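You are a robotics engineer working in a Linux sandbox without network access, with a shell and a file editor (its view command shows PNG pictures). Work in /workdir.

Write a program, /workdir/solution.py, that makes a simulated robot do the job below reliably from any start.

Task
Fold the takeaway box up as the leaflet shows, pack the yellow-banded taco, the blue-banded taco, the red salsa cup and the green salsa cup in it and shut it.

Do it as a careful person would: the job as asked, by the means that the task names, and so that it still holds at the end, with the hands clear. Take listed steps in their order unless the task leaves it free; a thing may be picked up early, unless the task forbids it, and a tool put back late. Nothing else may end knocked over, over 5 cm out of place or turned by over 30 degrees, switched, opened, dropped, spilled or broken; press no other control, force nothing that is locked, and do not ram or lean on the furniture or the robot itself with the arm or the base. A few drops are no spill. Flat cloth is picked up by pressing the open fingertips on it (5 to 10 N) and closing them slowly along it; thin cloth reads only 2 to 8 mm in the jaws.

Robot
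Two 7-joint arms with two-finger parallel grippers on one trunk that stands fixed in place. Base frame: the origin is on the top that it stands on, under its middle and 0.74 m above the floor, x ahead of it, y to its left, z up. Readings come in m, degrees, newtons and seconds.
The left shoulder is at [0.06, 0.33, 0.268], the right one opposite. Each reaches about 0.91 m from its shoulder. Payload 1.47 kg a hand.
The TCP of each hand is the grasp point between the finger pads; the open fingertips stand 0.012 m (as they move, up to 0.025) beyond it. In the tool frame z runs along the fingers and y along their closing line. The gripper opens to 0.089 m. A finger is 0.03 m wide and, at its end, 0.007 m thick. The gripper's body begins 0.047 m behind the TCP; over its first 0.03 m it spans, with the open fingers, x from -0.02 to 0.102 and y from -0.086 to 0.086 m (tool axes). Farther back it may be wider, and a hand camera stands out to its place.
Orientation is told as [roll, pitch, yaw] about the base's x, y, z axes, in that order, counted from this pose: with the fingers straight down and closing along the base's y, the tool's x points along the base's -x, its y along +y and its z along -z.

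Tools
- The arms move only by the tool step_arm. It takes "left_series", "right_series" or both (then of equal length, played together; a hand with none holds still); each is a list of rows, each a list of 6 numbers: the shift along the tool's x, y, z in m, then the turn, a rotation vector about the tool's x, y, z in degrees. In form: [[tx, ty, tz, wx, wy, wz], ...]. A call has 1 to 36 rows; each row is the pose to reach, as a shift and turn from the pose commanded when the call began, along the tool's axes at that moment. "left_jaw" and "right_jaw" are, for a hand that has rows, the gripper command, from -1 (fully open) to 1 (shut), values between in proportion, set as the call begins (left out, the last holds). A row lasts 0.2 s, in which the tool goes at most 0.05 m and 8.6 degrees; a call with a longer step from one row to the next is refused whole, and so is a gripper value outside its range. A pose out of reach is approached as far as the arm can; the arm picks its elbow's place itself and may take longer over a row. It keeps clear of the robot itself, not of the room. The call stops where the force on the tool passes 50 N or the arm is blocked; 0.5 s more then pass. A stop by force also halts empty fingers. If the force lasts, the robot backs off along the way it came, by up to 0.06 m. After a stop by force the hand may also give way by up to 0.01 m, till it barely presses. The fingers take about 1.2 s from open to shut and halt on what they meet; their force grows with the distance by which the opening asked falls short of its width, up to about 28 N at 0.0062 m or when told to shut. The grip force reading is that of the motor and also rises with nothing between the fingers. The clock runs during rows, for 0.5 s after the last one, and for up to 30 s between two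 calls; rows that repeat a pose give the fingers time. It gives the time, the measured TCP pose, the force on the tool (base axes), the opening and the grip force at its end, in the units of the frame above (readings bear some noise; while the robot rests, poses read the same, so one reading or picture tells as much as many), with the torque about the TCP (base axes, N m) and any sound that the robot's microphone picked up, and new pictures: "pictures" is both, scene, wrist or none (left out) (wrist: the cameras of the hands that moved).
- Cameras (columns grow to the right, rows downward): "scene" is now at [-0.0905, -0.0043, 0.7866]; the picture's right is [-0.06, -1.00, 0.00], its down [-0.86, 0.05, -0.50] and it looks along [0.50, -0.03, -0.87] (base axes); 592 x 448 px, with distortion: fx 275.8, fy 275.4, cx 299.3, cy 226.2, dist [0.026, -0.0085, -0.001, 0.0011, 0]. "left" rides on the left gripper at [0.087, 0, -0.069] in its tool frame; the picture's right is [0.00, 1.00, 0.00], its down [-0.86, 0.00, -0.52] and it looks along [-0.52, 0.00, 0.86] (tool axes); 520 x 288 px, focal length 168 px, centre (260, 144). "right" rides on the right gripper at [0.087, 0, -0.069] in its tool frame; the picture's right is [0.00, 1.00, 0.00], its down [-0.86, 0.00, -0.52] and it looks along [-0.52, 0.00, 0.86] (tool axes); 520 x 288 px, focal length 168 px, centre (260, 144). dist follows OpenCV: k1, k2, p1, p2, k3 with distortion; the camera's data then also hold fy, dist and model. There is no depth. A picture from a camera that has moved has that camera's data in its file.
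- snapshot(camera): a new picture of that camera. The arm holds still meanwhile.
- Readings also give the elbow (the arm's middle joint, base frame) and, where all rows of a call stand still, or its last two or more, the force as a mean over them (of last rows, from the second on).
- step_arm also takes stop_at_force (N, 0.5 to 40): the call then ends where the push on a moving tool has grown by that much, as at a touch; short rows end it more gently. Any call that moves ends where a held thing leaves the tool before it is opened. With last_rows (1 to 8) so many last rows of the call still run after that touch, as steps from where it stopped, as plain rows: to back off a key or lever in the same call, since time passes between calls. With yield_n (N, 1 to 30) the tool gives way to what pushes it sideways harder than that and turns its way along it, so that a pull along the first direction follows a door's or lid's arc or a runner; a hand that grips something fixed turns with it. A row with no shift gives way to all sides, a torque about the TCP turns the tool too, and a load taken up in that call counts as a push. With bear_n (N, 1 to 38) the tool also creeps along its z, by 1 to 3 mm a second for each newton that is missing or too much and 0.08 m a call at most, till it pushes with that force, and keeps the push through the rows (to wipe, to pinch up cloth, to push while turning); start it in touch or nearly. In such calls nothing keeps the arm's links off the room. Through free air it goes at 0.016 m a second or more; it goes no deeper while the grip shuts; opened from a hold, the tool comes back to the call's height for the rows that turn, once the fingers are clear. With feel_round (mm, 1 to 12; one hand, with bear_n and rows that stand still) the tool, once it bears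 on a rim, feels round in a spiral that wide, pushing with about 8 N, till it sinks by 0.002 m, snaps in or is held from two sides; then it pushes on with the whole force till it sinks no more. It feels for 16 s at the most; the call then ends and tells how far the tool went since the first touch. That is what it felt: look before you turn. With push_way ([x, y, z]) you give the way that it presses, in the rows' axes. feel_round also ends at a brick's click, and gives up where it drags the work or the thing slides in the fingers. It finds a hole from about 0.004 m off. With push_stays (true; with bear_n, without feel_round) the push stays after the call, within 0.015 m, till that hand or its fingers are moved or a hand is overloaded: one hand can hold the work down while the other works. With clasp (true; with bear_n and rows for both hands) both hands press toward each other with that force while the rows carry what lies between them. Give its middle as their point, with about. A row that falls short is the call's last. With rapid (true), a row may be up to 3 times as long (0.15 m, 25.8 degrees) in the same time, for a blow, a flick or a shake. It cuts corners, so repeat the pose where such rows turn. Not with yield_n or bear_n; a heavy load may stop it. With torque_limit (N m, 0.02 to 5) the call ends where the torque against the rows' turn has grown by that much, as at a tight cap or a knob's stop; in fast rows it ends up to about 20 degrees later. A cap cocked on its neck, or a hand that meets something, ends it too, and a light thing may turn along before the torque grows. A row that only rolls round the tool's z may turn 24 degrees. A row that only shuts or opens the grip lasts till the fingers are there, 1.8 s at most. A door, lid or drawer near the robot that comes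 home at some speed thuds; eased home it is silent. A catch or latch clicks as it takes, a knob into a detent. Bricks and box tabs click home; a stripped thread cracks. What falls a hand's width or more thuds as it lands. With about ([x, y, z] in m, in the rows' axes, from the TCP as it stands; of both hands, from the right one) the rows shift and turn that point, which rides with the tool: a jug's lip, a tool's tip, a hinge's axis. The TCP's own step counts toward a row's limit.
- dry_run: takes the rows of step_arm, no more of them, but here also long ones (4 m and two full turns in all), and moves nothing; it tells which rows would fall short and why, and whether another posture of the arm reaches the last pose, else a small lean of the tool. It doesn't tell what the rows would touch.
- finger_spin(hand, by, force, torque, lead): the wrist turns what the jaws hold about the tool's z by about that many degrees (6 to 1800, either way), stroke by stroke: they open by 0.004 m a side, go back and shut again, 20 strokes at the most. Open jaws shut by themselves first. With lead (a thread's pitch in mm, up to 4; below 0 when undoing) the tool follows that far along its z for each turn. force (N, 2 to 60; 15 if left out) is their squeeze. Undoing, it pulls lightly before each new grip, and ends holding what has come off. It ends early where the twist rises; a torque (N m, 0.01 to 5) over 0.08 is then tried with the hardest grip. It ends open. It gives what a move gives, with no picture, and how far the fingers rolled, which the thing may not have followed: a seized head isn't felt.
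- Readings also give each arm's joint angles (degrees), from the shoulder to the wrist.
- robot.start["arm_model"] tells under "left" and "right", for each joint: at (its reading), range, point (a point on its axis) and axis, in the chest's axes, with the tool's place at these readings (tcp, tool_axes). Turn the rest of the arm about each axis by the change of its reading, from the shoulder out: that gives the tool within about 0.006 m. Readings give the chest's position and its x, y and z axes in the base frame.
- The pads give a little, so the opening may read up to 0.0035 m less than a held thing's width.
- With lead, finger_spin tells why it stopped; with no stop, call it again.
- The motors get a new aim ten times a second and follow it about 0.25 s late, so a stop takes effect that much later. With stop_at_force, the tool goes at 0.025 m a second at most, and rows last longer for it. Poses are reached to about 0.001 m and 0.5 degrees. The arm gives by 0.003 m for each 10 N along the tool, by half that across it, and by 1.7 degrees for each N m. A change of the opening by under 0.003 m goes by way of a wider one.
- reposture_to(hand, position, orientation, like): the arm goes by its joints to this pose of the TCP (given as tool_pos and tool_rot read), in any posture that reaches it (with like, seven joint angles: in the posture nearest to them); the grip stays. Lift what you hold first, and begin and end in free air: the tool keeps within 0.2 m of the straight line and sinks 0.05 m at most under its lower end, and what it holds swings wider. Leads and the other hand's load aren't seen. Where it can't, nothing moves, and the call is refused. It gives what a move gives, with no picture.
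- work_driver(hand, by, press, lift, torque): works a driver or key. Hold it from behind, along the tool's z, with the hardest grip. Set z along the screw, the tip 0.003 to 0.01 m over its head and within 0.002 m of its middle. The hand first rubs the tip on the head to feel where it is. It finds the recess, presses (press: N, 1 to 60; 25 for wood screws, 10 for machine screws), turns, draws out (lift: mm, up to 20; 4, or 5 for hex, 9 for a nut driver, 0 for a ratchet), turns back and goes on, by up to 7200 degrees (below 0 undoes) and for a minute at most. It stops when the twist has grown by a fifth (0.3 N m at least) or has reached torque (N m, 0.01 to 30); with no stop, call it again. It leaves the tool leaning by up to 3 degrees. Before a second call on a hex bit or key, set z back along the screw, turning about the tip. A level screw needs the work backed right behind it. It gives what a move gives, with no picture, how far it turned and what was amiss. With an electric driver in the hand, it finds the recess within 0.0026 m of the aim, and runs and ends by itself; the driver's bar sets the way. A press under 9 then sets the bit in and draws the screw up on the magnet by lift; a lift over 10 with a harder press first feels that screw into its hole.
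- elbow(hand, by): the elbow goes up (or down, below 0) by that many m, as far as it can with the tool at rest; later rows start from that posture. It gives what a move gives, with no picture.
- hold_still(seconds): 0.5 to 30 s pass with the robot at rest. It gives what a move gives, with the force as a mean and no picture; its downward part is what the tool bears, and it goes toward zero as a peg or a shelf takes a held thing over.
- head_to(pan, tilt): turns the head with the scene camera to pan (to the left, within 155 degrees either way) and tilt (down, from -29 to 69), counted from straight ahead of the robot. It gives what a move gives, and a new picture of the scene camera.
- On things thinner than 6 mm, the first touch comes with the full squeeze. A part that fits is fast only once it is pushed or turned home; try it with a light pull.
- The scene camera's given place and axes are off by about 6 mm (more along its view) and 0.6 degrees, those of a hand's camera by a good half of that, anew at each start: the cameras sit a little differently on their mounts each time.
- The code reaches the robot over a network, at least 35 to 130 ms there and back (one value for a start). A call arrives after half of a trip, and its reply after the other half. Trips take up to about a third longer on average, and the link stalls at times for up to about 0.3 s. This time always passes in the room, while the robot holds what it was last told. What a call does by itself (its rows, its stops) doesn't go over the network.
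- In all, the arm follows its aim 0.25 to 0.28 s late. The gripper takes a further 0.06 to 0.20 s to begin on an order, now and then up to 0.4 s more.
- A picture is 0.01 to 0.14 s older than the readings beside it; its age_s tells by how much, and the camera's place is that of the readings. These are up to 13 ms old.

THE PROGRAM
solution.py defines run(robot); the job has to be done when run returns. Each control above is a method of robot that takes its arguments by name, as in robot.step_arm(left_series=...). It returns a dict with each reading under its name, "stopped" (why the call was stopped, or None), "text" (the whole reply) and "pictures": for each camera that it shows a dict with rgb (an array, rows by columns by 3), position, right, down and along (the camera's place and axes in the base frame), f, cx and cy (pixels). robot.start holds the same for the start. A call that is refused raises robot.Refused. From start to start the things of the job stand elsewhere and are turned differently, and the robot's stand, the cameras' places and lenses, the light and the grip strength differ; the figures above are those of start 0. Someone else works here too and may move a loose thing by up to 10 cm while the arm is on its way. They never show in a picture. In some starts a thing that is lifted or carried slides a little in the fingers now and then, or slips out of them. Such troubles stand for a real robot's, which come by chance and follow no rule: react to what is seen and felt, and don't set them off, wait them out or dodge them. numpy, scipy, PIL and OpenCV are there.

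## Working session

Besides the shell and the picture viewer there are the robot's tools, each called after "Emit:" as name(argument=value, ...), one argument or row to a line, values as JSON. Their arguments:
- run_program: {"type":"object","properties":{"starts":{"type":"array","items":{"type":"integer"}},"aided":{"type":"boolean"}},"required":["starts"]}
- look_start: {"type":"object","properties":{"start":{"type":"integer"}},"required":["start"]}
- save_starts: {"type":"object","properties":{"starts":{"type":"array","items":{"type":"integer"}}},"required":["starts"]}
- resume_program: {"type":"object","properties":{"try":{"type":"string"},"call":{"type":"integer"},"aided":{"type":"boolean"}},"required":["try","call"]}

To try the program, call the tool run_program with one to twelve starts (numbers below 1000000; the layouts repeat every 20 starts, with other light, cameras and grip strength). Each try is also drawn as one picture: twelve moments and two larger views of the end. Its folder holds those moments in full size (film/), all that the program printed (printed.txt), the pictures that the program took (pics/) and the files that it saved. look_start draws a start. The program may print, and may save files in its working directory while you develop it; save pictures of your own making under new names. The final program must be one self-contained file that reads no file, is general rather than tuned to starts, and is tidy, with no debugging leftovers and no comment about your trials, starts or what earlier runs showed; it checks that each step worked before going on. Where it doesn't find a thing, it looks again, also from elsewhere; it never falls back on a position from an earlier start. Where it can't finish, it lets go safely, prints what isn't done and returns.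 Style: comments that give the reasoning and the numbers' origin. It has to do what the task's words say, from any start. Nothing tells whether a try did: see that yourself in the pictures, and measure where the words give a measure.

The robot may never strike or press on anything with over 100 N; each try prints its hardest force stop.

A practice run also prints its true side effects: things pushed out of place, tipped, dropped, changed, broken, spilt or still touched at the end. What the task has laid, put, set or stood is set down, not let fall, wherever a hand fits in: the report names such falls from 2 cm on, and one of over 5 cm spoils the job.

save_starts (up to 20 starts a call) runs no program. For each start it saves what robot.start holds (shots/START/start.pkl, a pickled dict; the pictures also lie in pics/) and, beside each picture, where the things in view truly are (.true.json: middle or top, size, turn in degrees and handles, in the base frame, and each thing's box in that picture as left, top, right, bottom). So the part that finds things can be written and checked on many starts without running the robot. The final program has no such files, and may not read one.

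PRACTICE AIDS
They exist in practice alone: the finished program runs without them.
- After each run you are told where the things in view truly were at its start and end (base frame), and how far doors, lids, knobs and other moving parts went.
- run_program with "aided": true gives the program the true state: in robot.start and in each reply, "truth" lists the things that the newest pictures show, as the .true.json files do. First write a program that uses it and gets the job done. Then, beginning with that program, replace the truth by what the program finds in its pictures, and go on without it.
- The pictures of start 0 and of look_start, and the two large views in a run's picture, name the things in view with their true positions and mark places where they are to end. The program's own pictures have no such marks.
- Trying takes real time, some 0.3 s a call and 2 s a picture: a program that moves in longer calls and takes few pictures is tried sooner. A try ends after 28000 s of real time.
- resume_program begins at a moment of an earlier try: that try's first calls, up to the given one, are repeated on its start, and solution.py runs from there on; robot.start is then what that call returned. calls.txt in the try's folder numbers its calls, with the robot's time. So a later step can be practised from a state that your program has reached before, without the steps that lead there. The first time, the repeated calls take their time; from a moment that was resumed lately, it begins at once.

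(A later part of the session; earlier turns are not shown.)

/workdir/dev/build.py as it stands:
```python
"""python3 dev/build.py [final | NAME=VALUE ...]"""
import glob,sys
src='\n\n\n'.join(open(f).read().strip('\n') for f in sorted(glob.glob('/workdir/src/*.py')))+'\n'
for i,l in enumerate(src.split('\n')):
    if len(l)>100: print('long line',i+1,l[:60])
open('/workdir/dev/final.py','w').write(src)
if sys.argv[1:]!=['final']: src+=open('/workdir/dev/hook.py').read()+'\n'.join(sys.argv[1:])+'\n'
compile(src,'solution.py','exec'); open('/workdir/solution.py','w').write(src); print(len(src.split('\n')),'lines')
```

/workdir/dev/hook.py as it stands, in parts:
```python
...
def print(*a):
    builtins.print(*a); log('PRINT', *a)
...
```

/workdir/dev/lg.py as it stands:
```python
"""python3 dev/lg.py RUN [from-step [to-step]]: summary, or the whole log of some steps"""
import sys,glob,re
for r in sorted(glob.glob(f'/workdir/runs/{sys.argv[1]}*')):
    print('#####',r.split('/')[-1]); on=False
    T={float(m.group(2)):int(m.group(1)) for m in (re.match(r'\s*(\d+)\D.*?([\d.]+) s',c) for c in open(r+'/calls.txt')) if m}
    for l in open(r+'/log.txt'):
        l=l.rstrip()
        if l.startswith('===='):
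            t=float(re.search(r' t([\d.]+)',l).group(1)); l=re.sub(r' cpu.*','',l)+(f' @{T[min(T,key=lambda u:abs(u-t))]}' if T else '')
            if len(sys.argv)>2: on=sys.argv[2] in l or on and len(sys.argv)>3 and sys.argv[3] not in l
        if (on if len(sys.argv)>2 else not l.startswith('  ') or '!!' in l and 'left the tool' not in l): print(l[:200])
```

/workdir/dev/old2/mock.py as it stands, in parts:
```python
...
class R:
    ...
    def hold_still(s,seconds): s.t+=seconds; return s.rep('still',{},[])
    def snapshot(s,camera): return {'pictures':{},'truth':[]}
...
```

View /tmp/a.png

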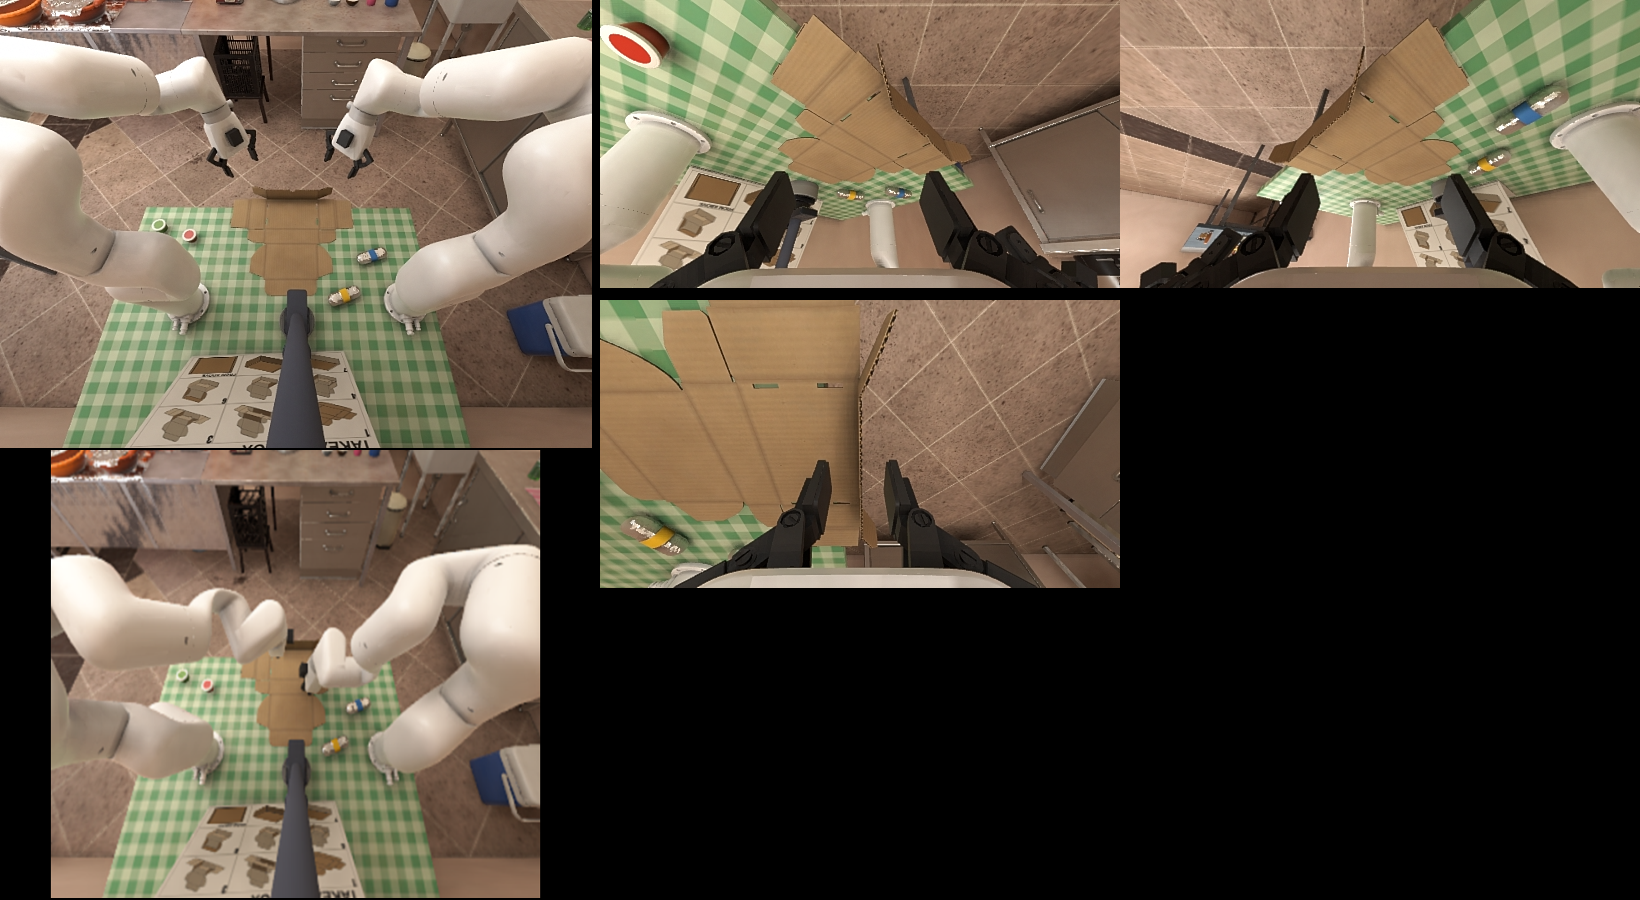

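```bash
cd /workdir; cp solution.py dev/final_092.py; python3 dev/build.py "STOP_AFTER='crease the back wall'" "WATCH=('crease_back','sweep_lid')"; ls runs/092_start1000/pics | grep png | tail -42 | tr '\n' ' '; cat src/20_vision.py | sed -n '/^# -.*food/,$p'
```

```text
2160 lines
282_right.png 284_left.png 285_scene.png 326_scene.png 327_left.png 328_right.png 330_right.png 331_scene.png 364_scene.png 365_left.png 366_right.png 369_right.png 370_scene.png 379_scene.png 380_left.png 381_right.png 385_right.png 387_right.png 395_scene.png 396_left.png 397_right.png 400_right.png 401_scene.png 404_right.png 406_right.png 414_scene.png 415_left.png 416_right.png 419_right.png 420_scene.png 423_right.png 425_right.png 433_scene.png 434_left.png 435_right.png 438_right.png 439_scene.png 442_right.png 444_right.png 452_scene.png 453_left.png 454_right.png # ---------------------------------------------------------------------------- seeing the food

TACOS = ('yellow-banded taco', 'blue-banded taco')
CUPS = ('red salsa cup', 'green salsa cup')
TACO_SIZE = np.array([0.104, 0.039, 0.028])  # measured in top views; the band is 24 mm wide
CUP_WIDTH, CUP_HEIGHT = 0.045, 0.030  # the lid: a 30 mm disc of colour in a white ring
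CUP_LYING = 77  # a cup tapers to a 32 mm foot, so on its side it has tipped by this much


def taco_model():
    """Points on a taco, a bar with round ends, their normals, and which are on the band."""
    x, angle = grid((0, 90), (0.049, 130), (0.0027, 10)).T
    slim = np.sqrt(1 - (np.maximum(np.abs(x) - 0.034, 0) / 0.018) ** 2)
    normals = np.c_[0 * x, np.cos(np.radians(angle)), np.sin(np.radians(angle))]
    points = normals * slim[:, None] * TACO_SIZE / 2 + np.c_[x, 0 * x, 0 * x + TACO_SIZE[2] / 2]
    return points, normals, np.abs(x) < 0.012


def cup_model():
    """Points on a cup's lid, their normals, and which are on the coloured disc."""
    flat = grid((0, 0), (0.022, 0.022), (0.002, 0.002))
    radius = np.linalg.norm(flat, axis=1)
    flat, radius = flat[radius < CUP_WIDTH / 2], radius[radius < CUP_WIDTH / 2]
    points = np.c_[flat, np.full(len(flat), CUP_HEIGHT)]
    return points, np.tile([0, 0, 1.0], (len(flat), 1)), radius < 0.015


def tipped_cup_model(tipped):
    """The same for a whole cup that has tipped toward +x. Its body has the salsa's colour."""
    lid, up, disc = cup_model()
    z, angle = grid((0.0145, 0), (0.014, 175), (0.0035, 7)).T
    cos, sin = np.cos(np.radians(angle)), np.sin(np.radians(angle))
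    radius = np.where(z > 0.027, CUP_WIDTH / 2, 0.016 + 0.17 * z)
    droop = (CUP_WIDTH / 2 - radius) / (z - 0.027)  # the rim hides what is close under it
    points = np.vstack([lid[::3], lid[disc][::3] * [1, 1, 0], np.c_[radius * cos, radius * sin, z]])
    normals = np.vstack([up[::3], -up[disc][::3],
                         np.c_[cos, sin, droop] / np.hypot(1, droop)[:, None]])
    tip = turned([0, tipped, 0])
    points = (points - [0, 0, CUP_HEIGHT / 2]) @ tip.T
    return (points - [0, 0, points[:, 2].min()], normals @ tip.T,
            np.r_[disc[::3], disc[disc][::3], z < 0.027])


# For each food and each angle by which it may have tipped: its model, and how far that has to be
# shifted from a patch of colour and turned.
FOOD_MODELS = {**dict.fromkeys(TACOS, {0: (taco_model(), 0.012, 90)}),
               **dict.fromkeys(CUPS, {0: (cup_model(), 0.012, 0),
                                      CUP_LYING: (tipped_cup_model(CUP_LYING), 0.018, 180),
                                      180: (tipped_cup_model(180), 0.012, 0)})}


def food_maps(view, name, deepen):
    """Where the food's own colour is, and where its foil or white ring may be (-1 to 1).

    The limits lie about half way between each colour's ratios and those of card and cloth.
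    Glare fades a lid's colour toward that of its white ring; deepen is a factor against that.
    """
    red, warm = view.red * deepen, 0.1 + (view.warm - 0.1) * deepen
    colour = {
        'yellow': np.minimum(ramp(warm, 0.8, 0.15), ramp(-np.abs(red - 0.28), -0.25, 0.1)),
        'blue': np.minimum(ramp(-warm, 0.08, 0.1), ramp(-red, 0.15, 0.1)),
        'red': np.minimum(ramp(red, 0.35, 0.1), ramp(red - warm, 0.25, 0.1)),
        'green': np.minimum(ramp(warm, 0.52, 0.08), ramp(-red, 0.12, 0.08)),
    }[re.match(r'\w+', name).group()]
    colour = np.minimum(colour, ramp(view.light, 0.25, 0.05))
    # Foil and ring are grey or white: less warm than card and less green than the cloth.
    grey = ramp(view.red + 0.5 * (0.2 - view.warm), 0.0 if name in TACOS else -0.1, 0.04)
    return colour, np.minimum.reduce([grey, ramp(-view.warm, -0.33, 0.08), -colour])


def match_food(view, model, maps, clear, place, height):
    """Refine a rough place (x, y, turn). Returns it, and how well colour and rest agree."""
    (points, normals, coloured), most_shift, most_turn = model
    for shift, turn in zip((most_shift, 0.003, 0.001), np.minimum(most_turn, [180, 12, 3])):
        step = min(shift / 2, 0.006)
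        places = grid(place, (shift, shift, turn), (step, step, min(turn / 3, 15) or 1))
        at = placed(points + [0, 0, height], places)
        # Each point counts by the area that it shows to the camera.
        facing = (placed(normals, places * [0, 0, 1]) * (view.place - at)).sum(2).clip(0)
        pixels = view.project(at)
        # What a wall hides counts neither way, but a food that is mostly hidden cannot score.
        weights = facing * sample(clear, pixels)
        scores = np.array([(sample(image, pixels) * weights)[:, part].sum(1)
                           / (0.8 * weights + 0.2 * facing + 1e-9)[:, part].sum(1)
                           for image, part in zip(maps, (coloured, ~coloured))])
        best = scores.sum(0).argmax()
        place = places[best]
    return place, scores[:, best]


def inside(card, point):
    """Whether a point lies over the box's floor, between its walls."""
    return bool((np.abs(card.to_box(np.r_[point[:2], 0])[:2]) < [0.0625, 0.09]).all())


def find_food(views, name, card, edge, ways_up, expected=None):
    """Where a food is (x, y, turn, how far it has tipped), on the table or in the box, or None.

    Each patch of its colour that is over the table and of about its size (a band or a lid
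    shows 2 to 12 square cm) is tried against its model. The good match seen from nearest wins.
    A lid that glare has faded looks much like the cloth, so it counts only where it is expected.
    """
    best, best_rank = None, 0.0
    passes = (1, 2.2) if name in CUPS and expected is not None else (1,)
    for view, deepen in itertools.product(views, passes):
        maps = food_maps(view, name, deepen)
        _, _, stats, middles = cv2.connectedComponentsWithStats((maps[0] > 0).astype(np.uint8))
        for pixels, middle in zip(stats[1:, cv2.CC_STAT_AREA], middles[1:]):
            if pixels < 15:
                continue
            ray = view.ray(middle)
            point = view.place + ray * (0.027 - view.place[2]) / min(ray[2], -1e-3)
            depth = (point - view.place) @ view.axes[2]
            area = pixels * (depth / view.focal[0]) ** 2 * (ray @ view.axes[2])
            on_table = -0.15 < point[0] < edge + 0.04 and abs(point[1]) < 0.65
            # A ray flatter than 25 degrees may pass over the table to things beyond it.
            if ray[2] > -0.42 or not on_table or not 0.00012 < area < 0.0016:
                continue
            if deepen > 1 and np.linalg.norm(point[:2] - expected[:2]) > 0.02:
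                continue
            clear = 1 - view.paint(card.faces(between=(view.place, point))).astype(np.float32)
            for tipped in ways_up:
                place, scores = match_food(view, FOOD_MODELS[name][tipped], maps, clear,
                                           [*point[:2], 0], 2 * HALF_THICK * inside(card, point))
                rank = scores.mean() ** 3 * math.sqrt(pixels)
                if (scores > deepen * np.array([0.35, 0.15])).all() and rank > best_rank:
                    best, best_rank = np.r_[place, tipped], rank
    return best
```

Emit:
run_program(
  starts=[1005],
  aided=true,
)

```text
start 1005: the program ran to its end; ended at 220 s after 132 calls; force stops 0; side effects: none; picture: runs/093_start1005/film.png
truly, at the start (base frame, m): takeaway box middle [0.25, 0.051, 0.002], turned 86.0 degrees; yellow-banded taco middle [0.077, -0.144, 0.014], turned 110.0 degrees; takeaway box inside top [0.246, 0.051, 0.003], turned 86.0 degrees; blue-banded taco middle [0.208, -0.247, 0.014], turned -72.0 degrees; red salsa cup middle [0.276, 0.365, 0.015], turned 160.0 degrees; green salsa cup middle [0.314, 0.476, 0.015], turned 38.0 degrees; takeaway box left front ear middle [0.333, -0.079, 0.002], turned to -0.0 degrees (shut 90.0, open 0.0); takeaway box front wall middle [0.343, 0.044, 0.002], turned to 0.0 degrees (shut 90.0, open 0.0); takeaway box left outer wall middle [0.241, -0.076, 0.002], turned to 0.0 degrees (shut 90.0, open 0.0); takeaway box left wall top middle [0.238, -0.108, 0.002], turned to 0.0 degrees (shut 90.0, open 0.0); takeaway box left inner wall middle [0.236, -0.14, 0.002], turned to 0.0 degrees (shut 90.0, open 0.0); takeaway box right front ear middle [0.351, 0.167, 0.002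], turned to -0.0 degrees (shut 90.0, open 0.0); takeaway box left back ear middle [0.15, -0.065, 0.002], turned to 0.0 degrees (shut 90.0, open 0.0); takeaway box right outer wall middle [0.26, 0.178, 0.002], turned to 0.0 degrees (shut 90.0, open 0.0); takeaway box back wall middle [0.157, 0.058, 0.002], turned to -0.0 degrees (shut 90.0, open 0.0); takeaway box right wall top middle [0.262, 0.21, 0.002], turned to 0.0 degrees (shut 90.0, open 0.0)
truly, at the end (base frame, m): takeaway box middle [0.378, 0.022, 0.002], turned 90.0 degrees; yellow-banded taco middle [0.077, -0.144, 0.014], turned 110.0 degrees; takeaway box inside top [0.374, 0.022, 0.003], turned 90.0 degrees; blue-banded taco middle [0.208, -0.247, 0.014], turned -72.0 degrees; red salsa cup middle [0.276, 0.365, 0.015], turned 160.0 degrees; green salsa cup middle [0.314, 0.476, 0.015], turned 38.0 degrees; takeaway box right front ear middle [0.457, 0.141, 0.029], turned to -28.8 degrees (shut 90.0, open 0.0); takeaway box left front ear middle [0.456, -0.099, 0.029], turned to -28.8 degrees (shut 90.0, open 0.0); takeaway box right wall top middle [0.379, 0.181, 0.002], turned to -0.0 degrees (shut 90.0, open 0.0); takeaway box left wall top middle [0.378, -0.138, 0.002], turned to -0.0 degrees (shut 90.0, open 0.0); takeaway box right outer wall middle [0.379, 0.149, 0.002], turned to 0.1 degrees (shut 90.0, open 0.0); takeaway box left outer wall middle [0.378, -0.106, 0.002], turned to 0.4 degrees (shut 90.0, open 0.0); takeaway box left inner wall middle [0.378, -0.17, 0.002], turned to -0.0 degrees (shut 90.0, open 0.0); takeaway box right inner wall middle [0.379, 0.213, 0.002], turned to -0.0 degrees (shut 90.0, open 0.0); takeaway box front wall middle [0.442, 0.021, 0.03], turned to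 90.0 degrees (shut 90.0, open 0.0); takeaway box right back ear middle [0.292, 0.145, 0.017], turned to 0.0 degrees (shut 90.0, open 0.0)
truly, parts that move: takeaway box left front ear turns from 90 (shut) to 0 (open) degrees: -0 at the start, -54.6 to -0 on the way, -28.8 at the end; takeaway box front wall turns from 90 (shut) to 0 (open) degrees: 0 at the start, 0 to 153.6 on the way, 90 at the end; takeaway box left outer wall turns from 90 (shut) to 0 (open) degrees: 0 at the start, 0 to 0.4 on the way, 0.4 at the end; takeaway box left wall top turns from 90 (shut) to 0 (open) degrees: 0 at the start, 0 to 0 on the way, -0 at the end; takeaway box left inner wall turns from 90 (shut) to 0 (open) degrees: 0 at the start, 0 to 0 on the way, -0 at the end; takeaway box right front ear turns from 90 (shut) to 0 (open) degrees: -0 at the start, -54.6 to -0 on the way, -28.8 at the end; takeaway box left back ear turns from 90 (shut) to 0 (open) degrees: 0 at the start, 0 to 0.1 on the way, 0.1 at the end; takeaway box right outer wall turns from 90 (shut) to 0 (open) degrees: 0 at the start, 0 to 0.1 on the way, 0.1 at the end
```

```bash
cd /workdir; python3 dev/lg.py 093 "crease the back" XXX | grep -v "joints" | cut -c1-230; paste <(awk '{print $1,$2,$4}' runs/092_start1005/calls.txt | sed -n 66,100p) <(awk '{print $1,$2,$4}' runs/093_start1005/calls.txt | grep -v snapshot | sed -n 48,82p)
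```

```text
##### 093_start1005
==== crease the back wall t123.7 @52
  stand_by:3T t128 R[118,-213,181] e[-1,-1,1] F[0,0,0] w88.9 g0
  carry:10T t130 L[62,29,89] e[-1,-1,-2] F[0,0,0] w40.2 g0
  pinch:2F t134 L[65,30,29] e[1,1,-2] F[1,1,0] w40.2 g0
  pinch:3J t136 L[65,30,28] e[1,0,-2] F[0,0,0] w2.9 g19
  carry:17 t140 L[65,30,31] e[1,0,1] F[0,1,0] w2.9 g19
  carry:18J t142 L[65,30,31] e[1,0,1] F[0,0,0] w39.5 g0
  carry:19 t144 L[62,28,102] e[-1,-2,2] F[0,1,0] w39.5 g0
  stand_by:3T t147 L[58,147,169] e[1,0,0] F[0,0,0] w39.5 g0
  stand_by:6J t149 L[61,150,180] e[1,0,0] F[0,0,0] w88.9 g0
  stand_by:3T t151 R[59,-149,179] e[-1,1,-1] F[0,0,0] w88.9 g0
REVIEW t150.9 at[0.377,0.019,-0] err[-0.8,0.5,-0.3] fit0.97 front=90 LFE=-29 RFE=-29
  crease_back:19T t156 L[63,45,90] e[-1,0,0] F[0,0,0] w39.7 g0
      truth {'front': 90, 'LFE': -29, 'RFE': -29} box[1, 0, 2]
  pinch:2F t160 L[62,44,26] e[-2,-1,0] F[-1,0,0] w39.7 g0
  pinch:3J t163 L[62,44,25] e[-2,-1,0] F[0,0,0] w2.9 g19
  crease_back:22T t166 R[-103,-49,44] e[-3,1,0] F[0,1,0] w0.0 g17
      truth {'front': 90, 'LFE': -29, 'RFE': -29} box[-1, 0, 2]
  hold_down:9F t168 R[-104,-50,11] e[-4,0,-1] F[0,1,1] w0.0 g16
  hold_down:10 t170 R[-103,-52,7] e[-2,0,4] F[-3,0,11] w0.0 g16
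  hold_down:20 t171 R[-103,-52,7] e[0,1,5] F[-3,-2,17] w0.0 g15
  hold_down:20 t172 R[-103,-52,7] e[1,2,5] F[-2,0,12] w0.0 g16
  hold_down:20 t173 R[-103,-52,7] e[2,1,6] F[-1,0,14] w0.0 g15
  crease_back:24 t178 L[-11,45,134] e[0,0,1] F[1,-4,-2] w3.3 g19 R[-103,-51,7] e[2,2,7] F[-1,0,17] w0.0 g16
      truth {'front': 56, 'back': 58, 'LFE': -29, 'lid': 2, 'RFE': -29} box[-33, 0, 58]
  crease_back:25 t180 L[52,45,69] e[-1,0,0] F[-2,-3,0] w3.3 g19 R[-103,-51,7] e[2,2,6] F[-1,0,15] w0.0 g16
      truth {'front': 78, 'back': 20, 'LFE': -29, 'RFE': -29} box[-5, 0, 24]
  lift_off:3 t182 R[-103,-51,11] e[0,0,1] F[0,0,1] w0.0 g16
  lift_off:4 t184 R[-59,-200,162] e[1,0,2] F[0,0,1] w0.0 g16
  crease_back:27 t185 L[65,46,25] e[1,1,0] F[0,0,1] w2.9 g19
      truth {'front': 90, 'LFE': -29, 'back': 21, 'RFE': -29} box[1, 2, 2]
  sweep_lid:3T t190 R[-263,-117,67] e[-3,0,-1] F[0,0,0] w0.0 g17
      truth {'front': 90, 'LFE': -29, 'back': 22, 'RFE': -29} box[1, 2, 2]
  sweep_lid:4F t193 R[-256,-118,14] e[-1,-2,-2] F[-1,0,0] w0.0 g16
      truth {'front': 90, 'LFE': -29, 'back': 22, 'RFE': -29} box[1, 2, 2]
  sweep_lid:5 t197 R[-77,-117,146] e[1,-1,0] F[-1,0,1] w0.0 g16
      truth {'RW': 5, 'front': 98, 'LFE': -29, 'lid': 9, 'back': 75} box[3, 2, 9]
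  crease_back:31 t203 R[-248,-116,99] e[-2,0,0] F[-1,0,1] w0.0 g16
      truth {'front': 90, 'LFE': -29, 'RW': 1, 'back': 34, 'RFE': -29} box[2, 3, 2]
  crease_back:34J t205 L[65,47,26] e[1,2,0] F[0,0,0] w39.9 g0
      truth {'front': 90, 'LFE': -29, 'RW': 1, 'back': 34, 'RFE': -29} box[1, 3, 2]
  crease_back:35 t207 L[63,47,101] e[-1,2,1] F[0,0,-1] w39.9 g0
      truth {'RW': 1, 'front': 90, 'LFE': -29, 'back': 34, 'RFE': -29} box[1, 3, 2]
  stand_by:3T t210 L[57,147,170] e[0,0,1] F[0,1,0] w39.9 g0
  stand_by:6J t212 L[60,150,181] e[0,0,1] F[0,0,0] w89.1 g0
  stand_by:3T t217 R[58,-148,170] e[0,-1,1] F[0,0,0] w0.0 g16
  stand_by:6J t220 R[61,-151,181] e[0,-2,1] F[0,0,0] w88.6 g0
REVIEW t220.2 at[0.378,0.022,-0] err[-0.1,0.1,-0.1] fit0.97 front=90 back=35 LFE=-29 RFE=-29
END cpu26 real231
66 151.9 step_arm	65 149.3 step_arm
67 151.9 snapshot	66 150.9 step_arm
68 152.1 snapshot	70 156.0 step_arm
69 152.2 snapshot	76 160.5 step_arm
70 156.6 step_arm	77 163.1 step_arm
71 156.7 snapshot	78 165.7 step_arm
72 156.8 snapshot	82 168.0 step_arm
73 160.7 step_arm	83 169.8 step_arm
74 163.3 step_arm	84 171.0 step_arm
75 165.9 step_arm	85 172.2 step_arm
76 168.0 step_arm	86 173.4 step_arm
77 169.8 step_arm	87 178.3 step_arm
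78 170.9 step_arm	91 180.2 step_arm
79 173.4 step_arm	95 181.7 step_arm
80 174.3 step_arm	96 183.9 step_arm
81 177.5 step_arm	97 185.2 step_arm
82 179.1 step_arm	101 189.9 step_arm
83 180.1 step_arm	105 193.1 step_arm
84 182.2 step_arm	109 196.8 step_arm
85 183.6 step_arm	113 200.6 hold_still
86 187.8 step_arm	114 203.0 step_arm
87 190.7 step_arm	118 205.3 step_arm
88 194.1 step_arm	122 206.7 step_arm
89 197.7 hold_still	126 209.8 step_arm
90 200.0 step_arm	127 212.1 step_arm
91 202.0 step_arm	128 217.4 step_arm
92 203.2 step_arm	129 220.2 step_arm
93 205.9 step_arm	
94 206.7 reposture_to	
95 209.1 step_arm	
96 214.8 step_arm	
97 215.7 reposture_to	
98 218.7 step_arm	
99 218.7 snapshot	
100 218.8 snapshot	
```

```bash
cd /workdir; cat > solution.py <<'E'
def run(robot):
    s = robot.start
    print(s['text'][:1500])
    for c in ('scene', 'left', 'right'):
        r = robot.snapshot(camera=c)
    r = robot.hold_still(seconds=2)
    print({k: r[k] for k in ('left_width', 'left_grasp_force', 'left_force', 'right_force', 'left_tool_pos')})
    for c in ('scene', 'left', 'right'):
        r = robot.snapshot(camera=c)
        print([(t['name'], t.get('now'), t['centre']) for t in r['truth'] if t['name'] in ('takeaway box', 'takeaway box front wall', 'takeaway box back wall')])
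E
cat src/80_lid.py
```

```text
# ---------------------------------------------------------------------------- shutting the lid


def flap_pose(hand, away=0.0):
    """Fingers 16 mm from the crease of the lid's flap.

    They lie in its plane and come in aslant from their own side, which keeps the wrist in range.
    """
    job, s = hand.job, hand.side
    rotation, shift = job.card.frames()['tuck']
    cos, sin = heading(35)
    along, across = np.array([cos, -s * sin, 0]), np.array([sin, s * cos, 0])
    axes = rotation @ np.c_[across, np.cross(along, across), along]
    tip = rotation @ [-0.2615, 0.015 * s, 0] + shift
    return pose_of(tip - axes[:, 2] * (finger_length(0) + away), axes, 270 * s + job.card['turn'])


def take_flap(hand):
    hand.travel(flap_pose(hand, 0.07), AJAR, rest=2)
    confirm(hand)
    pinch(hand, flap_pose(hand))


def leave_flap(hand):
    hand.jaws(AJAR, 3)
    hand.go(flap_pose(hand, 0.07))


def fold_wing(job, hand):
    """Hold the lid by its flap and sweep a wing round to 168 degrees; it springs back to 95."""
    s = hand.side
    # The creases of lid and flap have not been bent yet; what the fit gave them is the wall's.
    job.card = job.card.but({'back': job.card['back'] + 0.7 * job.card['lid'], 'lid': 0, 'tuck': 0})

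    def at(angle, along=0.038):
        rotation, shift = job.card.frames()['lid']
        out, inward = on_panel(angle, along) - [0, HALF_THICK]
        point = job.card.to_box(rotation @ [-0.2025, (0.0865 + out) * s, inward] + shift)
        # The finger's corner does the pushing: first its front face, past 90 degrees its back.
        point += [np.interp(angle, [75, 105], [-0.008, 0.008]), 0.015 * s, 0]
        return job.pose(point, 270 * s, np.interp(angle, [0, 60, 120, 160], [-3, 0, 24, 32]),
                        s * np.interp(angle, [0, 90, 160], [8, 16, 10]))

    take_flap(hand.other)
    hand.travel(raised(at(-30, 0.045), 0.07), 0)
    hand.go([at(-30, 0.04)] + [at(a, np.interp(a, [0, 40], [0.033, 0.038]))
                               for a in np.linspace(-12, 168, 23)], rest=2)
    job.wait(10)
    hand.go([at(a) for a in np.linspace(168, 70, 8)] + [at(62, 0.06), raised(at(62, 0.07), 0.03)])
    job.expect({f'{hand.name} wing': 95})
    leave_flap(hand.other)
    review(hand)


def crease_lid(job):
    """Bend the flap to 102 degrees and the lid to 45; they spring back to about half of that.

    A new crease is several times as stiff as one that has been bent, too stiff for the mere
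    fingertip that is to bring the lid down.
    """
    hand = job.left

    def swing(angles, press):
        """The fingers press along the lid, by so many m, to keep the box from sliding."""
        start, path = job.card, []
        for share in np.linspace(0, 1, 13)[1:]:
            job.card = start.but({k: start[k] + share * (a - start[k]) for k, a in angles.items()})
            toward_hinge = job.card.frames()['lid'][0][:, 0]
            path.append(flap_pose(hand) + np.r_[press * toward_hinge, 0, 0, 0])
        hand.go(path, rest=2)

    stand_aside(hand.other)
    take_flap(hand)
    swing({'lid': 0, 'tuck': 102}, 0.003)
    job.wait(6)
    # The back wall has 6 degrees of play, which is taken up first.
    swing({'back': 91, 'lid': 6, 'tuck': 90}, 0.003)
    swing({'lid': 45, 'tuck': 52}, 0.003)
    job.wait(3)
    swing({'lid': 22}, 0)
    leave_flap(hand)
    job.expect({'lid': 22, 'tuck': 52})
    review(hand)


def shut(job):
    """Bring the lid down by its flap, and steer the flap in behind the front wall.

    The hand is half open. Its front finger draws the flap down and in; its back finger comes
    to lie on the lid and presses it home. The other hand is a stop behind the box. slope is
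    the lid's angle to the table, bend the flap's angle to the lid.
    """
    hand, stop, opening = job.left, job.right, 0.062
    first_slope, first_bend = 180 - job.card['back'] - job.card['lid'], job.card['tuck']
    wall, miss = heading(89), np.zeros(6)  # the back wall is pulled against its ears

    def on_flap(slope, bend, along=0.035):
        """X and Z of a point on the flap's outside."""
        return ([-WALL_X, HALF_THICK] + 0.0585 * wall + 0.123 * heading(slope)
                + along * heading(slope - bend) + HALF_THICK * heading(slope - bend + 90))

    def finger(point, lean, lean_y=0):
        return job.pose([point[0], 0.012, point[1]], 270, lean, lean_y, opening,
                        (0, opening / 2, 0))

    def at(slope, bend):
        # After a try that has failed, lid and flap rest part of the way along already.
        slope, bend = min(slope, first_slope), max(bend, first_bend - 5)
        lean = np.interp(slope, [18, 22, 27, 32, 38, 45, 55, 70, 95],
                         [16, 12, 8, 4.5, 2, 0, 0, -6, -10])
        return finger(on_flap(slope, bend, np.interp(slope, [55, 80], [0.035, 0.03])), lean,
                      np.interp(slope, [25, 50], [3, 8]))

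    def steer(path, **options):
        """The flap has some 8 mm of play, so the arm's miss is made up after each move."""
        hand.go([pose + miss for pose in path], rest=2, **options)
        miss[:2] += hand.miss(path[-1])[:2]
        if np.linalg.norm(hand.force) > 22:  # shutting takes 15 N at the most
            raise Upset('the lid jams')

    def behind(x, z, y=0.012):
        return job.pose([x, -y, z], 0, -13, -8, 0.05, FAR_SIDE)

    stand_aside(stop)
    hand.travel(raised(at(first_slope, first_bend - 5), 0.04), opening, rest=2)
    confirm(hand)
    steer([at(first_slope, first_bend - 5)], pace=0.01)
    # The flap's crease gives as the lid's does.
    for slope, bend in np.linspace([first_slope, first_bend], [55, 74], 4)[1:]:
        steer([at(slope, bend)], pace=0.01)
    job.expect({'back': 91, 'lid': 34, 'tuck': 75})
    stop.travel(behind(-0.08, 0.035, 0.02), 0.05)
    stop.go(behind(-0.066, 0.028), rest=1)
    stop.go(stop.aim + stop.miss(stop.aim) * [1, 1, 0, 0, 0, 0], rest=1)
    # The pull on the flap slides the box back against the stop.
    job.card = job.card.but({'x': job.card['x'] - 0.0025})
    # Bent to 115 degrees, the flap has its edge 10 mm inside the front wall as it comes down.
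    for path in ([at(50, 86), at(45, 97)], [at(38, 108)], [at(32, 114)]):
        steer(path, pace=0.012)
    for slope, bend in ((27, 116), (22, 115), (18, 111)):
        steer([at(slope, bend)], pace=0.006)
    x, z = on_flap(18, 106)
    steer([finger((x + 0.001, z + 0.002), 9), finger((x + 0.006, z + 0.002), 3)], spin=2.5)
    steer([finger((x + 0.014, z + 0.001), 0), finger((x + 0.02, 0.061), 0)], pace=0.003)
    steer([finger((x + 0.02, 0.056), 0)], pace=0.002)
    job.wait(15)
    hand.go([finger((x + 0.02, z + 0.02), 0), finger((x + 0.03, z + 0.08), 10, 10)], pace=0.01)
    stop.go([behind(-0.08, 0.035), behind(-0.08, 0.09, 0.03)])
    job.expect({'lid': 90, 'tuck': 90})
    review(hand)


def push_back(job):
    """Slide the box back till its front wall is 15 mm short of the table's edge."""
    hand, way = job.left, job.card['x'] + WALL_X + 0.015 - job.edge

    def at(x, z):
        return job.pose([WALL_X + x, 0, z], 180, 15, offset=FAR_SIDE)

    stand_aside(hand.other)
    hand.travel(at(0.03, 0.06), 0, rest=2)
    confirm(hand)
    hand.feel_to([at(0.02, 0.03), at(-way, 0.03)])
    hand.go([at(0.02 - way, 0.03), at(0.03 - way, 0.09)], pace=0.02)
    job.expect({'x': job.card['x'] - way})
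    review(hand)
```

Emit:
resume_program(
  try="092_start1005",
  call=79,
  aided=true,
)

```text
start 1005: the program ran to its end; ended at 174 s after 7 calls; force stops 0; side effects: order box back is still touched; picture: runs/094_start1005/film.png
truly, at the start (base frame, m): takeaway box middle [0.25, 0.051, 0.002], turned 86.0 degrees; yellow-banded taco middle [0.077, -0.144, 0.014], turned 110.0 degrees; takeaway box inside top [0.246, 0.051, 0.003], turned 86.0 degrees; blue-banded taco middle [0.208, -0.247, 0.014], turned -72.0 degrees; red salsa cup middle [0.276, 0.365, 0.015], turned 160.0 degrees; green salsa cup middle [0.314, 0.476, 0.015], turned 38.0 degrees; takeaway box left front ear middle [0.333, -0.079, 0.002], turned to -0.0 degrees (shut 90.0, open 0.0); takeaway box front wall middle [0.343, 0.044, 0.002], turned to 0.0 degrees (shut 90.0, open 0.0); takeaway box left outer wall middle [0.241, -0.076, 0.002], turned to 0.0 degrees (shut 90.0, open 0.0); takeaway box left wall top middle [0.238, -0.108, 0.002], turned to 0.0 degrees (shut 90.0, open 0.0); takeaway box left inner wall middle [0.236, -0.14, 0.002], turned to 0.0 degrees (shut 90.0, open 0.0); takeaway box right front ear middle [0.351, 0.167, 0.002], turned to -0.0 degrees (shut 90.0, open 0.0); takeaway box left back ear middle [0.15, -0.065, 0.002], turned to 0.0 degrees (shut 90.0, open 0.0); takeaway box right outer wall middle [0.26, 0.178, 0.002], turned to 0.0 degrees (shut 90.0, open 0.0); takeaway box back wall middle [0.157, 0.058, 0.002], turned to -0.0 degrees (shut 90.0, open 0.0); takeaway box right wall top middle [0.262, 0.21, 0.002], turned to 0.0 degrees (shut 90.0, open 0.0)
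truly, at the end (base frame, m): takeaway box middle [0.376, 0.02, 0.002], turned 90.0 degrees; yellow-banded taco middle [0.077, -0.144, 0.014], turned 110.0 degrees; takeaway box inside top [0.372, 0.02, 0.004], turned 90.0 degrees; blue-banded taco middle [0.208, -0.247, 0.014], turned -72.0 degrees; red salsa cup middle [0.276, 0.365, 0.015], turned 160.0 degrees; green salsa cup middle [0.314, 0.476, 0.015], turned 38.0 degrees; takeaway box back wall middle [0.283, 0.021, 0.002], turned to 0.6 degrees (shut 90.0, open 0.0); takeaway box left back ear middle [0.283, -0.103, 0.002], turned to 0.2 degrees (shut 90.0, open 0.0); takeaway box left lid wing middle [0.189, -0.087, 0.002], turned to 0.4 degrees (shut 90.0, open 0.0); takeaway box lid middle [0.191, 0.021, 0.002], turned to 0.4 degrees (shut 90.0, open 0.0); takeaway box left outer wall middle [0.375, -0.107, 0.002], turned to 0.6 degrees (shut 90.0, open 0.0); takeaway box front wall middle [0.439, 0.02, 0.032], turned to 90.8 degrees (shut 90.0, open 0.0); takeaway box left wall top middle [0.375, -0.139, 0.003], turned to -0.0 degrees (shut 90.0, open 0.0); takeaway box right front ear middle [0.453, 0.14, 0.031], turned to -27.8 degrees (shut 90.0, open 0.0); takeaway box right outer wall middle [0.376, 0.148, 0.002], turned to 0.3 degrees (shut 90.0, open 0.0); takeaway box left inner wall middle [0.375, -0.171, 0.003], turned to -0.0 degrees (shut 90.0, open 0.0)
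truly, parts that move: takeaway box left front ear turns from 90 (shut) to 0 (open) degrees: -0 at the start, -53.2 to -0 on the way, -27.8 at the end; takeaway box front wall turns from 90 (shut) to 0 (open) degrees: 0 at the start, 0 to 153.2 on the way, 90.8 at the end; takeaway box left outer wall turns from 90 (shut) to 0 (open) degrees: 0 at the start, 0 to 0.6 on the way, 0.6 at the end; takeaway box left wall top turns from 90 (shut) to 0 (open) degrees: 0 at the start, 0 to 0 on the way, -0 at the end; takeaway box left inner wall turns from 90 (shut) to 0 (open) degrees: 0 at the start, 0 to 0 on the way, -0 at the end; takeaway box right front ear turns from 90 (shut) to 0 (open) degrees: -0 at the start, -53.2 to -0 on the way, -27.8 at the end; takeaway box left back ear turns from 90 (shut) to 0 (open) degrees: 0 at the start, 0 to 0.2 on the way, 0.2 at the end; takeaway box right outer wall turns from 90 (shut) to 0 (open) degrees: 0 at the start, 0 to 0.3 on the way, 0.3 at the end
t: 171.0
left_tool_pos: [0.3748, 0.0657, 0.1452]
left_tool_rot: [21.3, -0.1, -90.2]
left_force: [-0.3, -1.0, -0.2]
left_ft_torque: [0.01, 0.0, 0.03]
left_width: 0.0001
left_grasp_force: 17.7
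left_joint angles: [21.7, -13.5, 22.9, 150.5, -20.6, 28.0, 151.5]
left_elbow: [0.0349, 0.3173, 0.5628]
right_tool_pos: [0.2734, -0.0384, 0.0304]
right_tool_rot: [0.1, -15.9, 89.4]
right_force: [-0.2, -0.5, 2.3]
right_ft_torque: [-0.05, 0.03, -0.01]
right_width: 0.0001
right_grasp_force: 15.7
right_joint angles: [30.7, 2.1, 26.2, 157.9, 48.8, 10.2, 99.9]
right_elbow: [0.1002, -0.2812, 0.5565]
left joints allow a turn about the tool's z of: [340.0, -80.0]
chest position: [0.0001, -0.0001, 0.2679]
chest axes: [[1.0, 0.0001, 0.0], [-0.0001, 1.0, 0.0], [0.0, 0.0, 1.0]]
head pan, tilt: [0.1, 62.0]
stopped in row 10 (left hand): the held thing left the tool; the commanded pose is now the measured one
{'left_width': 0.0001, 'left_grasp_force': 18.0, 'left_force': [-0.5, -0.5, 0.1], 'right_force': [0.1, -0.3, 2.5], 'left_tool_pos': [0.3755, 0.066, 0.1453]}
[('takeaway box', None, [0.376, 0.02, 0.002]), ('takeaway box back wall', 0.6, [0.283, 0.021, 0.002]), ('takeaway box front wall', 90.8, [0.439, 0.02, 0.032])]
[('takeaway box', None, [0.376, 0.02, 0.002]), ('takeaway box back wall', 0.6, [0.283, 0.021, 0.002]), ('takeaway box front wall', 90.8, [0.439, 0.02, 0.032])]
[('takeaway box', None, [0.376, 0.02, 0.002]), ('takeaway box back wall', 0.6, [0.283, 0.021, 0.002]), ('takeaway box front wall', 90.8, [0.439, 0.02, 0.032])]
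```

```bash
cd /workdir; grep -h -A1 "left the tool" runs/08[5-9]*/log.txt runs/09*/log.txt | grep -v "^--" | grep -v "left the tool" | awk '{print $1}' | sed 's/:.*//' | sort | uniq -c; python3 - <<'E'
from PIL import Image
import glob
d='runs/092_start1000/pics/'
fs=[d+'385_right.png',d+'387_right.png',d+'404_right.png',d+'406_right.png']
W=Image.new('RGB',(1560,870))
for i,f in enumerate(fs[:2]): W.paste(Image.open(f).convert('RGB').resize((780,432)),(780*i,0))
for i,f in enumerate(fs[2:]): W.paste(Image.open(f).convert('RGB').resize((780,432)),(780*i,435))
W.save('/tmp/a.png')
E
sed -n 1,140p src/20_vision.py
```

```text
      1 fold_side
      2 lay
      1 lift_off
      5 put_in
     25 roll_side
     38 shut
      7 stand_by
# ---------------------------------------------------------------------------- seeing the card

CARD_TINT = np.array([0.23, 0.34])  # ln(R/G) and ln(G/B) of lit card under neutral light


def ramp(values, middle, width):
    """A soft threshold, from -1 to 1."""
    return np.clip((values - middle) / width, -1, 1)


class Camera:
    """What is learnt about a camera: its error on the mount, and its colour cast."""

    def __init__(self, shift, tilt):
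        self.error = np.zeros(6)  # shift and rotation vector in the camera's own axes
        self.doubt = np.repeat([shift, tilt], 3)
        self.cast = np.zeros(2)


class View:
    """One picture, with maps that tell card, cloth and hidden parts from one another."""

    def __init__(self, camera, picture):
        self.camera, self.picture = camera, picture
        self.rgb = picture['rgb'].astype(np.float32)
        self.axes = np.array([picture[k] for k in ('right', 'down', 'along')], float)
        self.focal = np.array([picture['f'], picture.get('fy', picture['f'])])
        self.centre = np.array([picture['cx'], picture['cy']])
        self.size = np.array(self.rgb.shape[1::-1])
        self.sort_pixels()

    def sort_pixels(self):
        """Colour ratios do not change with shade, so the pixels are sorted by them.

        ln(R/G) is 0.15 or more on card and under 0 on the green and white cloth. ln(G/B) is
        0.3 or more on card, 0.2 on the floor and under 0.12 on the white robot. The fingers
        are nearly black. Where robot or fingers are, the card may be hidden.
        """
        logs = np.log(cv2.GaussianBlur(self.rgb, (0, 0), 0.6) + 3)
        self.red = logs[..., 0] - logs[..., 1] - np.float32(self.camera.cast[0])
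        self.warm = logs[..., 1] - logs[..., 2] - np.float32(self.camera.cast[1])
        self.light = np.exp(logs.max(2))
        self.light /= np.median(self.light)
        hidden = (self.light < 0.36) | ((self.warm < 0.11) & (np.abs(self.red) < 0.11))
        hidden = cv2.morphologyEx(hidden.astype(np.uint8), cv2.MORPH_OPEN, np.ones((4, 4)))
        self.shown = 1 - cv2.dilate(hidden, np.ones((5, 5))).astype(np.float32)
        self.card = np.minimum(ramp(self.red, 0.08, 0.05), ramp(self.warm, 0.265, 0.04))
        self.card *= self.shown

    @property
    def place(self):
        return self.picture['position'] + self.camera.error[:3] @ self.axes

    def project(self, points):
        """Pixels of base frame points. What lies behind the camera lands far outside."""
        seen = (points - self.place) @ (self.axes.T @ turned(self.camera.error[3:]))
        flat = np.clip(seen[..., :2] / np.maximum(seen[..., 2:], 0.01), -30, 30)
        if self.picture.get('dist') is not None:
            k1, k2, p1, p2, k3 = self.picture['dist']
            x, y = flat[..., 0], flat[..., 1]
            r = np.minimum(x * x + y * y, 2.5)  # the lens model holds only inside the picture
            grow = 1 + k1 * r + k2 * r ** 2 + k3 * r ** 3
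            flat = np.stack([x * grow + 2 * p1 * x * y + p2 * (r + 2 * x * x),
                             y * grow + p1 * (r + 2 * y * y) + 2 * p2 * x * y], -1)
        return flat * self.focal + self.centre

    def ray(self, pixel):
        """The direction of a pixel; two corrections take up the lens and the mount."""
        aim = np.array(pixel, float)
        for _ in range(3):
            ray = unit(np.r_[(aim - self.centre) / self.focal, 1] @ self.axes)
            aim += pixel - self.project(self.place + ray)
        return ray

    def paint(self, faces):
        """The mask of the pixels that these polygons of the base frame cover."""
        mask = np.zeros(self.size[::-1], np.uint8)
        if not faces:
            return mask
        corners = np.round(self.project(np.vstack(faces)) * 16).astype(np.int32)
        for polygon in np.split(corners, np.cumsum([len(face) for face in faces[:-1]])):
            cv2.fillPoly(mask, [polygon], 1, shift=4)
        return mask


def sample(image, pixels):
    """An image's values at an array (rows by columns by 2) of pixels; 0 outside it."""
    return cv2.remap(image, pixels.astype(np.float32), None, cv2.INTER_LINEAR)


def cover(views, card):
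    """Pixels of card that the model covers, less the pixels of anything else that it covers."""
    faces = card.faces()
    masks = [view.paint(faces) for view in views]
    return sum(cv2.mean(v.card, mask)[0] * cv2.countNonZero(mask) for v, mask in zip(views, masks))


def outline_marks(view, card):
    """Points of the model's silhouette: panel, point on the blank, pixel, outward normal."""
    names, flats, places, ahead = [], [], [], []
    for name, (rotation, shift) in card.frames().items():
        points, ways = RIMS[name]
        both = np.stack([points - [0, 0, HALF_THICK], points + [0, 0, HALF_THICK]])
        names += [name] * len(points)
        flats.append(both)
        places.append(both @ rotation.T + shift)
        ahead.append((both[0] + 0.001 * ways) @ rotation.T + shift)
    flats, pixels = np.concatenate(flats, 1), view.project(np.concatenate(places, 1))
    along = view.project(np.vstack(ahead)) - pixels[0]
    pace = np.linalg.norm(along, axis=1) + 1e-9
    normals = along[:, ::-1] * [1, -1] / pace[:, None]
    mask = view.paint(card.faces()).astype(np.float32)
    every, marks = np.arange(len(names)), []
    for outward in (normals, -normals):
        # Of the card's two faces the one that reaches farther out makes the silhouette.
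        face = (pixels * outward).sum(-1).argmax(0)
        pixel = pixels[face, every]
        across = sample(mask, pixel[:, None] + outward[:, None] * np.array([-3, 1.8, 4])[:, None])
        keep = (across[:, 0] > 0.5) & (across[:, 1:].max(1) < 0.5) & (pace > 0.15)
        keep &= ((pixel > 5) & (pixel < view.size - 6)).all(1)
        marks.append((np.array(names)[keep], flats[face, every][keep], pixel[keep], outward[keep]))
    return [np.concatenate(part) for part in zip(*marks)]


def find_edges(view, pixels, normals, reach):
    """How far along each normal the card ends (NaN where it does not), and which are in sight."""
    steps = np.arange(-reach - 4, reach + 4.1, 0.5)
    lines = pixels[:, None] + normals[:, None] * steps[:, None]
    card, colour = sample(view.card, lines), sample(view.rgb, lines)
    # Three pixels of card followed by three of something else make a step of 1.
    step = cv2.filter2D(card, -1, np.array([[1.0] * 6 + [0] * 3 + [-1.0] * 6]) / 12)
    best = 8 + (step - 0.25 * np.abs(steps) / reach)[:, 8:-8].argmax(1)
    rows = np.arange(len(pixels))
    # Colour ratios are blurred; the sharpest change of colour near by gives the exact place.
    slope = np.linalg.norm(np.gradient(colour, axis=1), axis=2)
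    weights = (slope * np.exp(-((steps - steps[best][:, None]) / 2) ** 2)) ** 4 + 1e-9
    offsets = (weights * steps).sum(1) / weights.sum(1)
    in_sight = sample(view.shown, lines)[:, np.abs(steps) <= 3].min(1) > 0.5
    return np.where(step[rows, best] > 0.6, offsets, np.nan), in_sight
```

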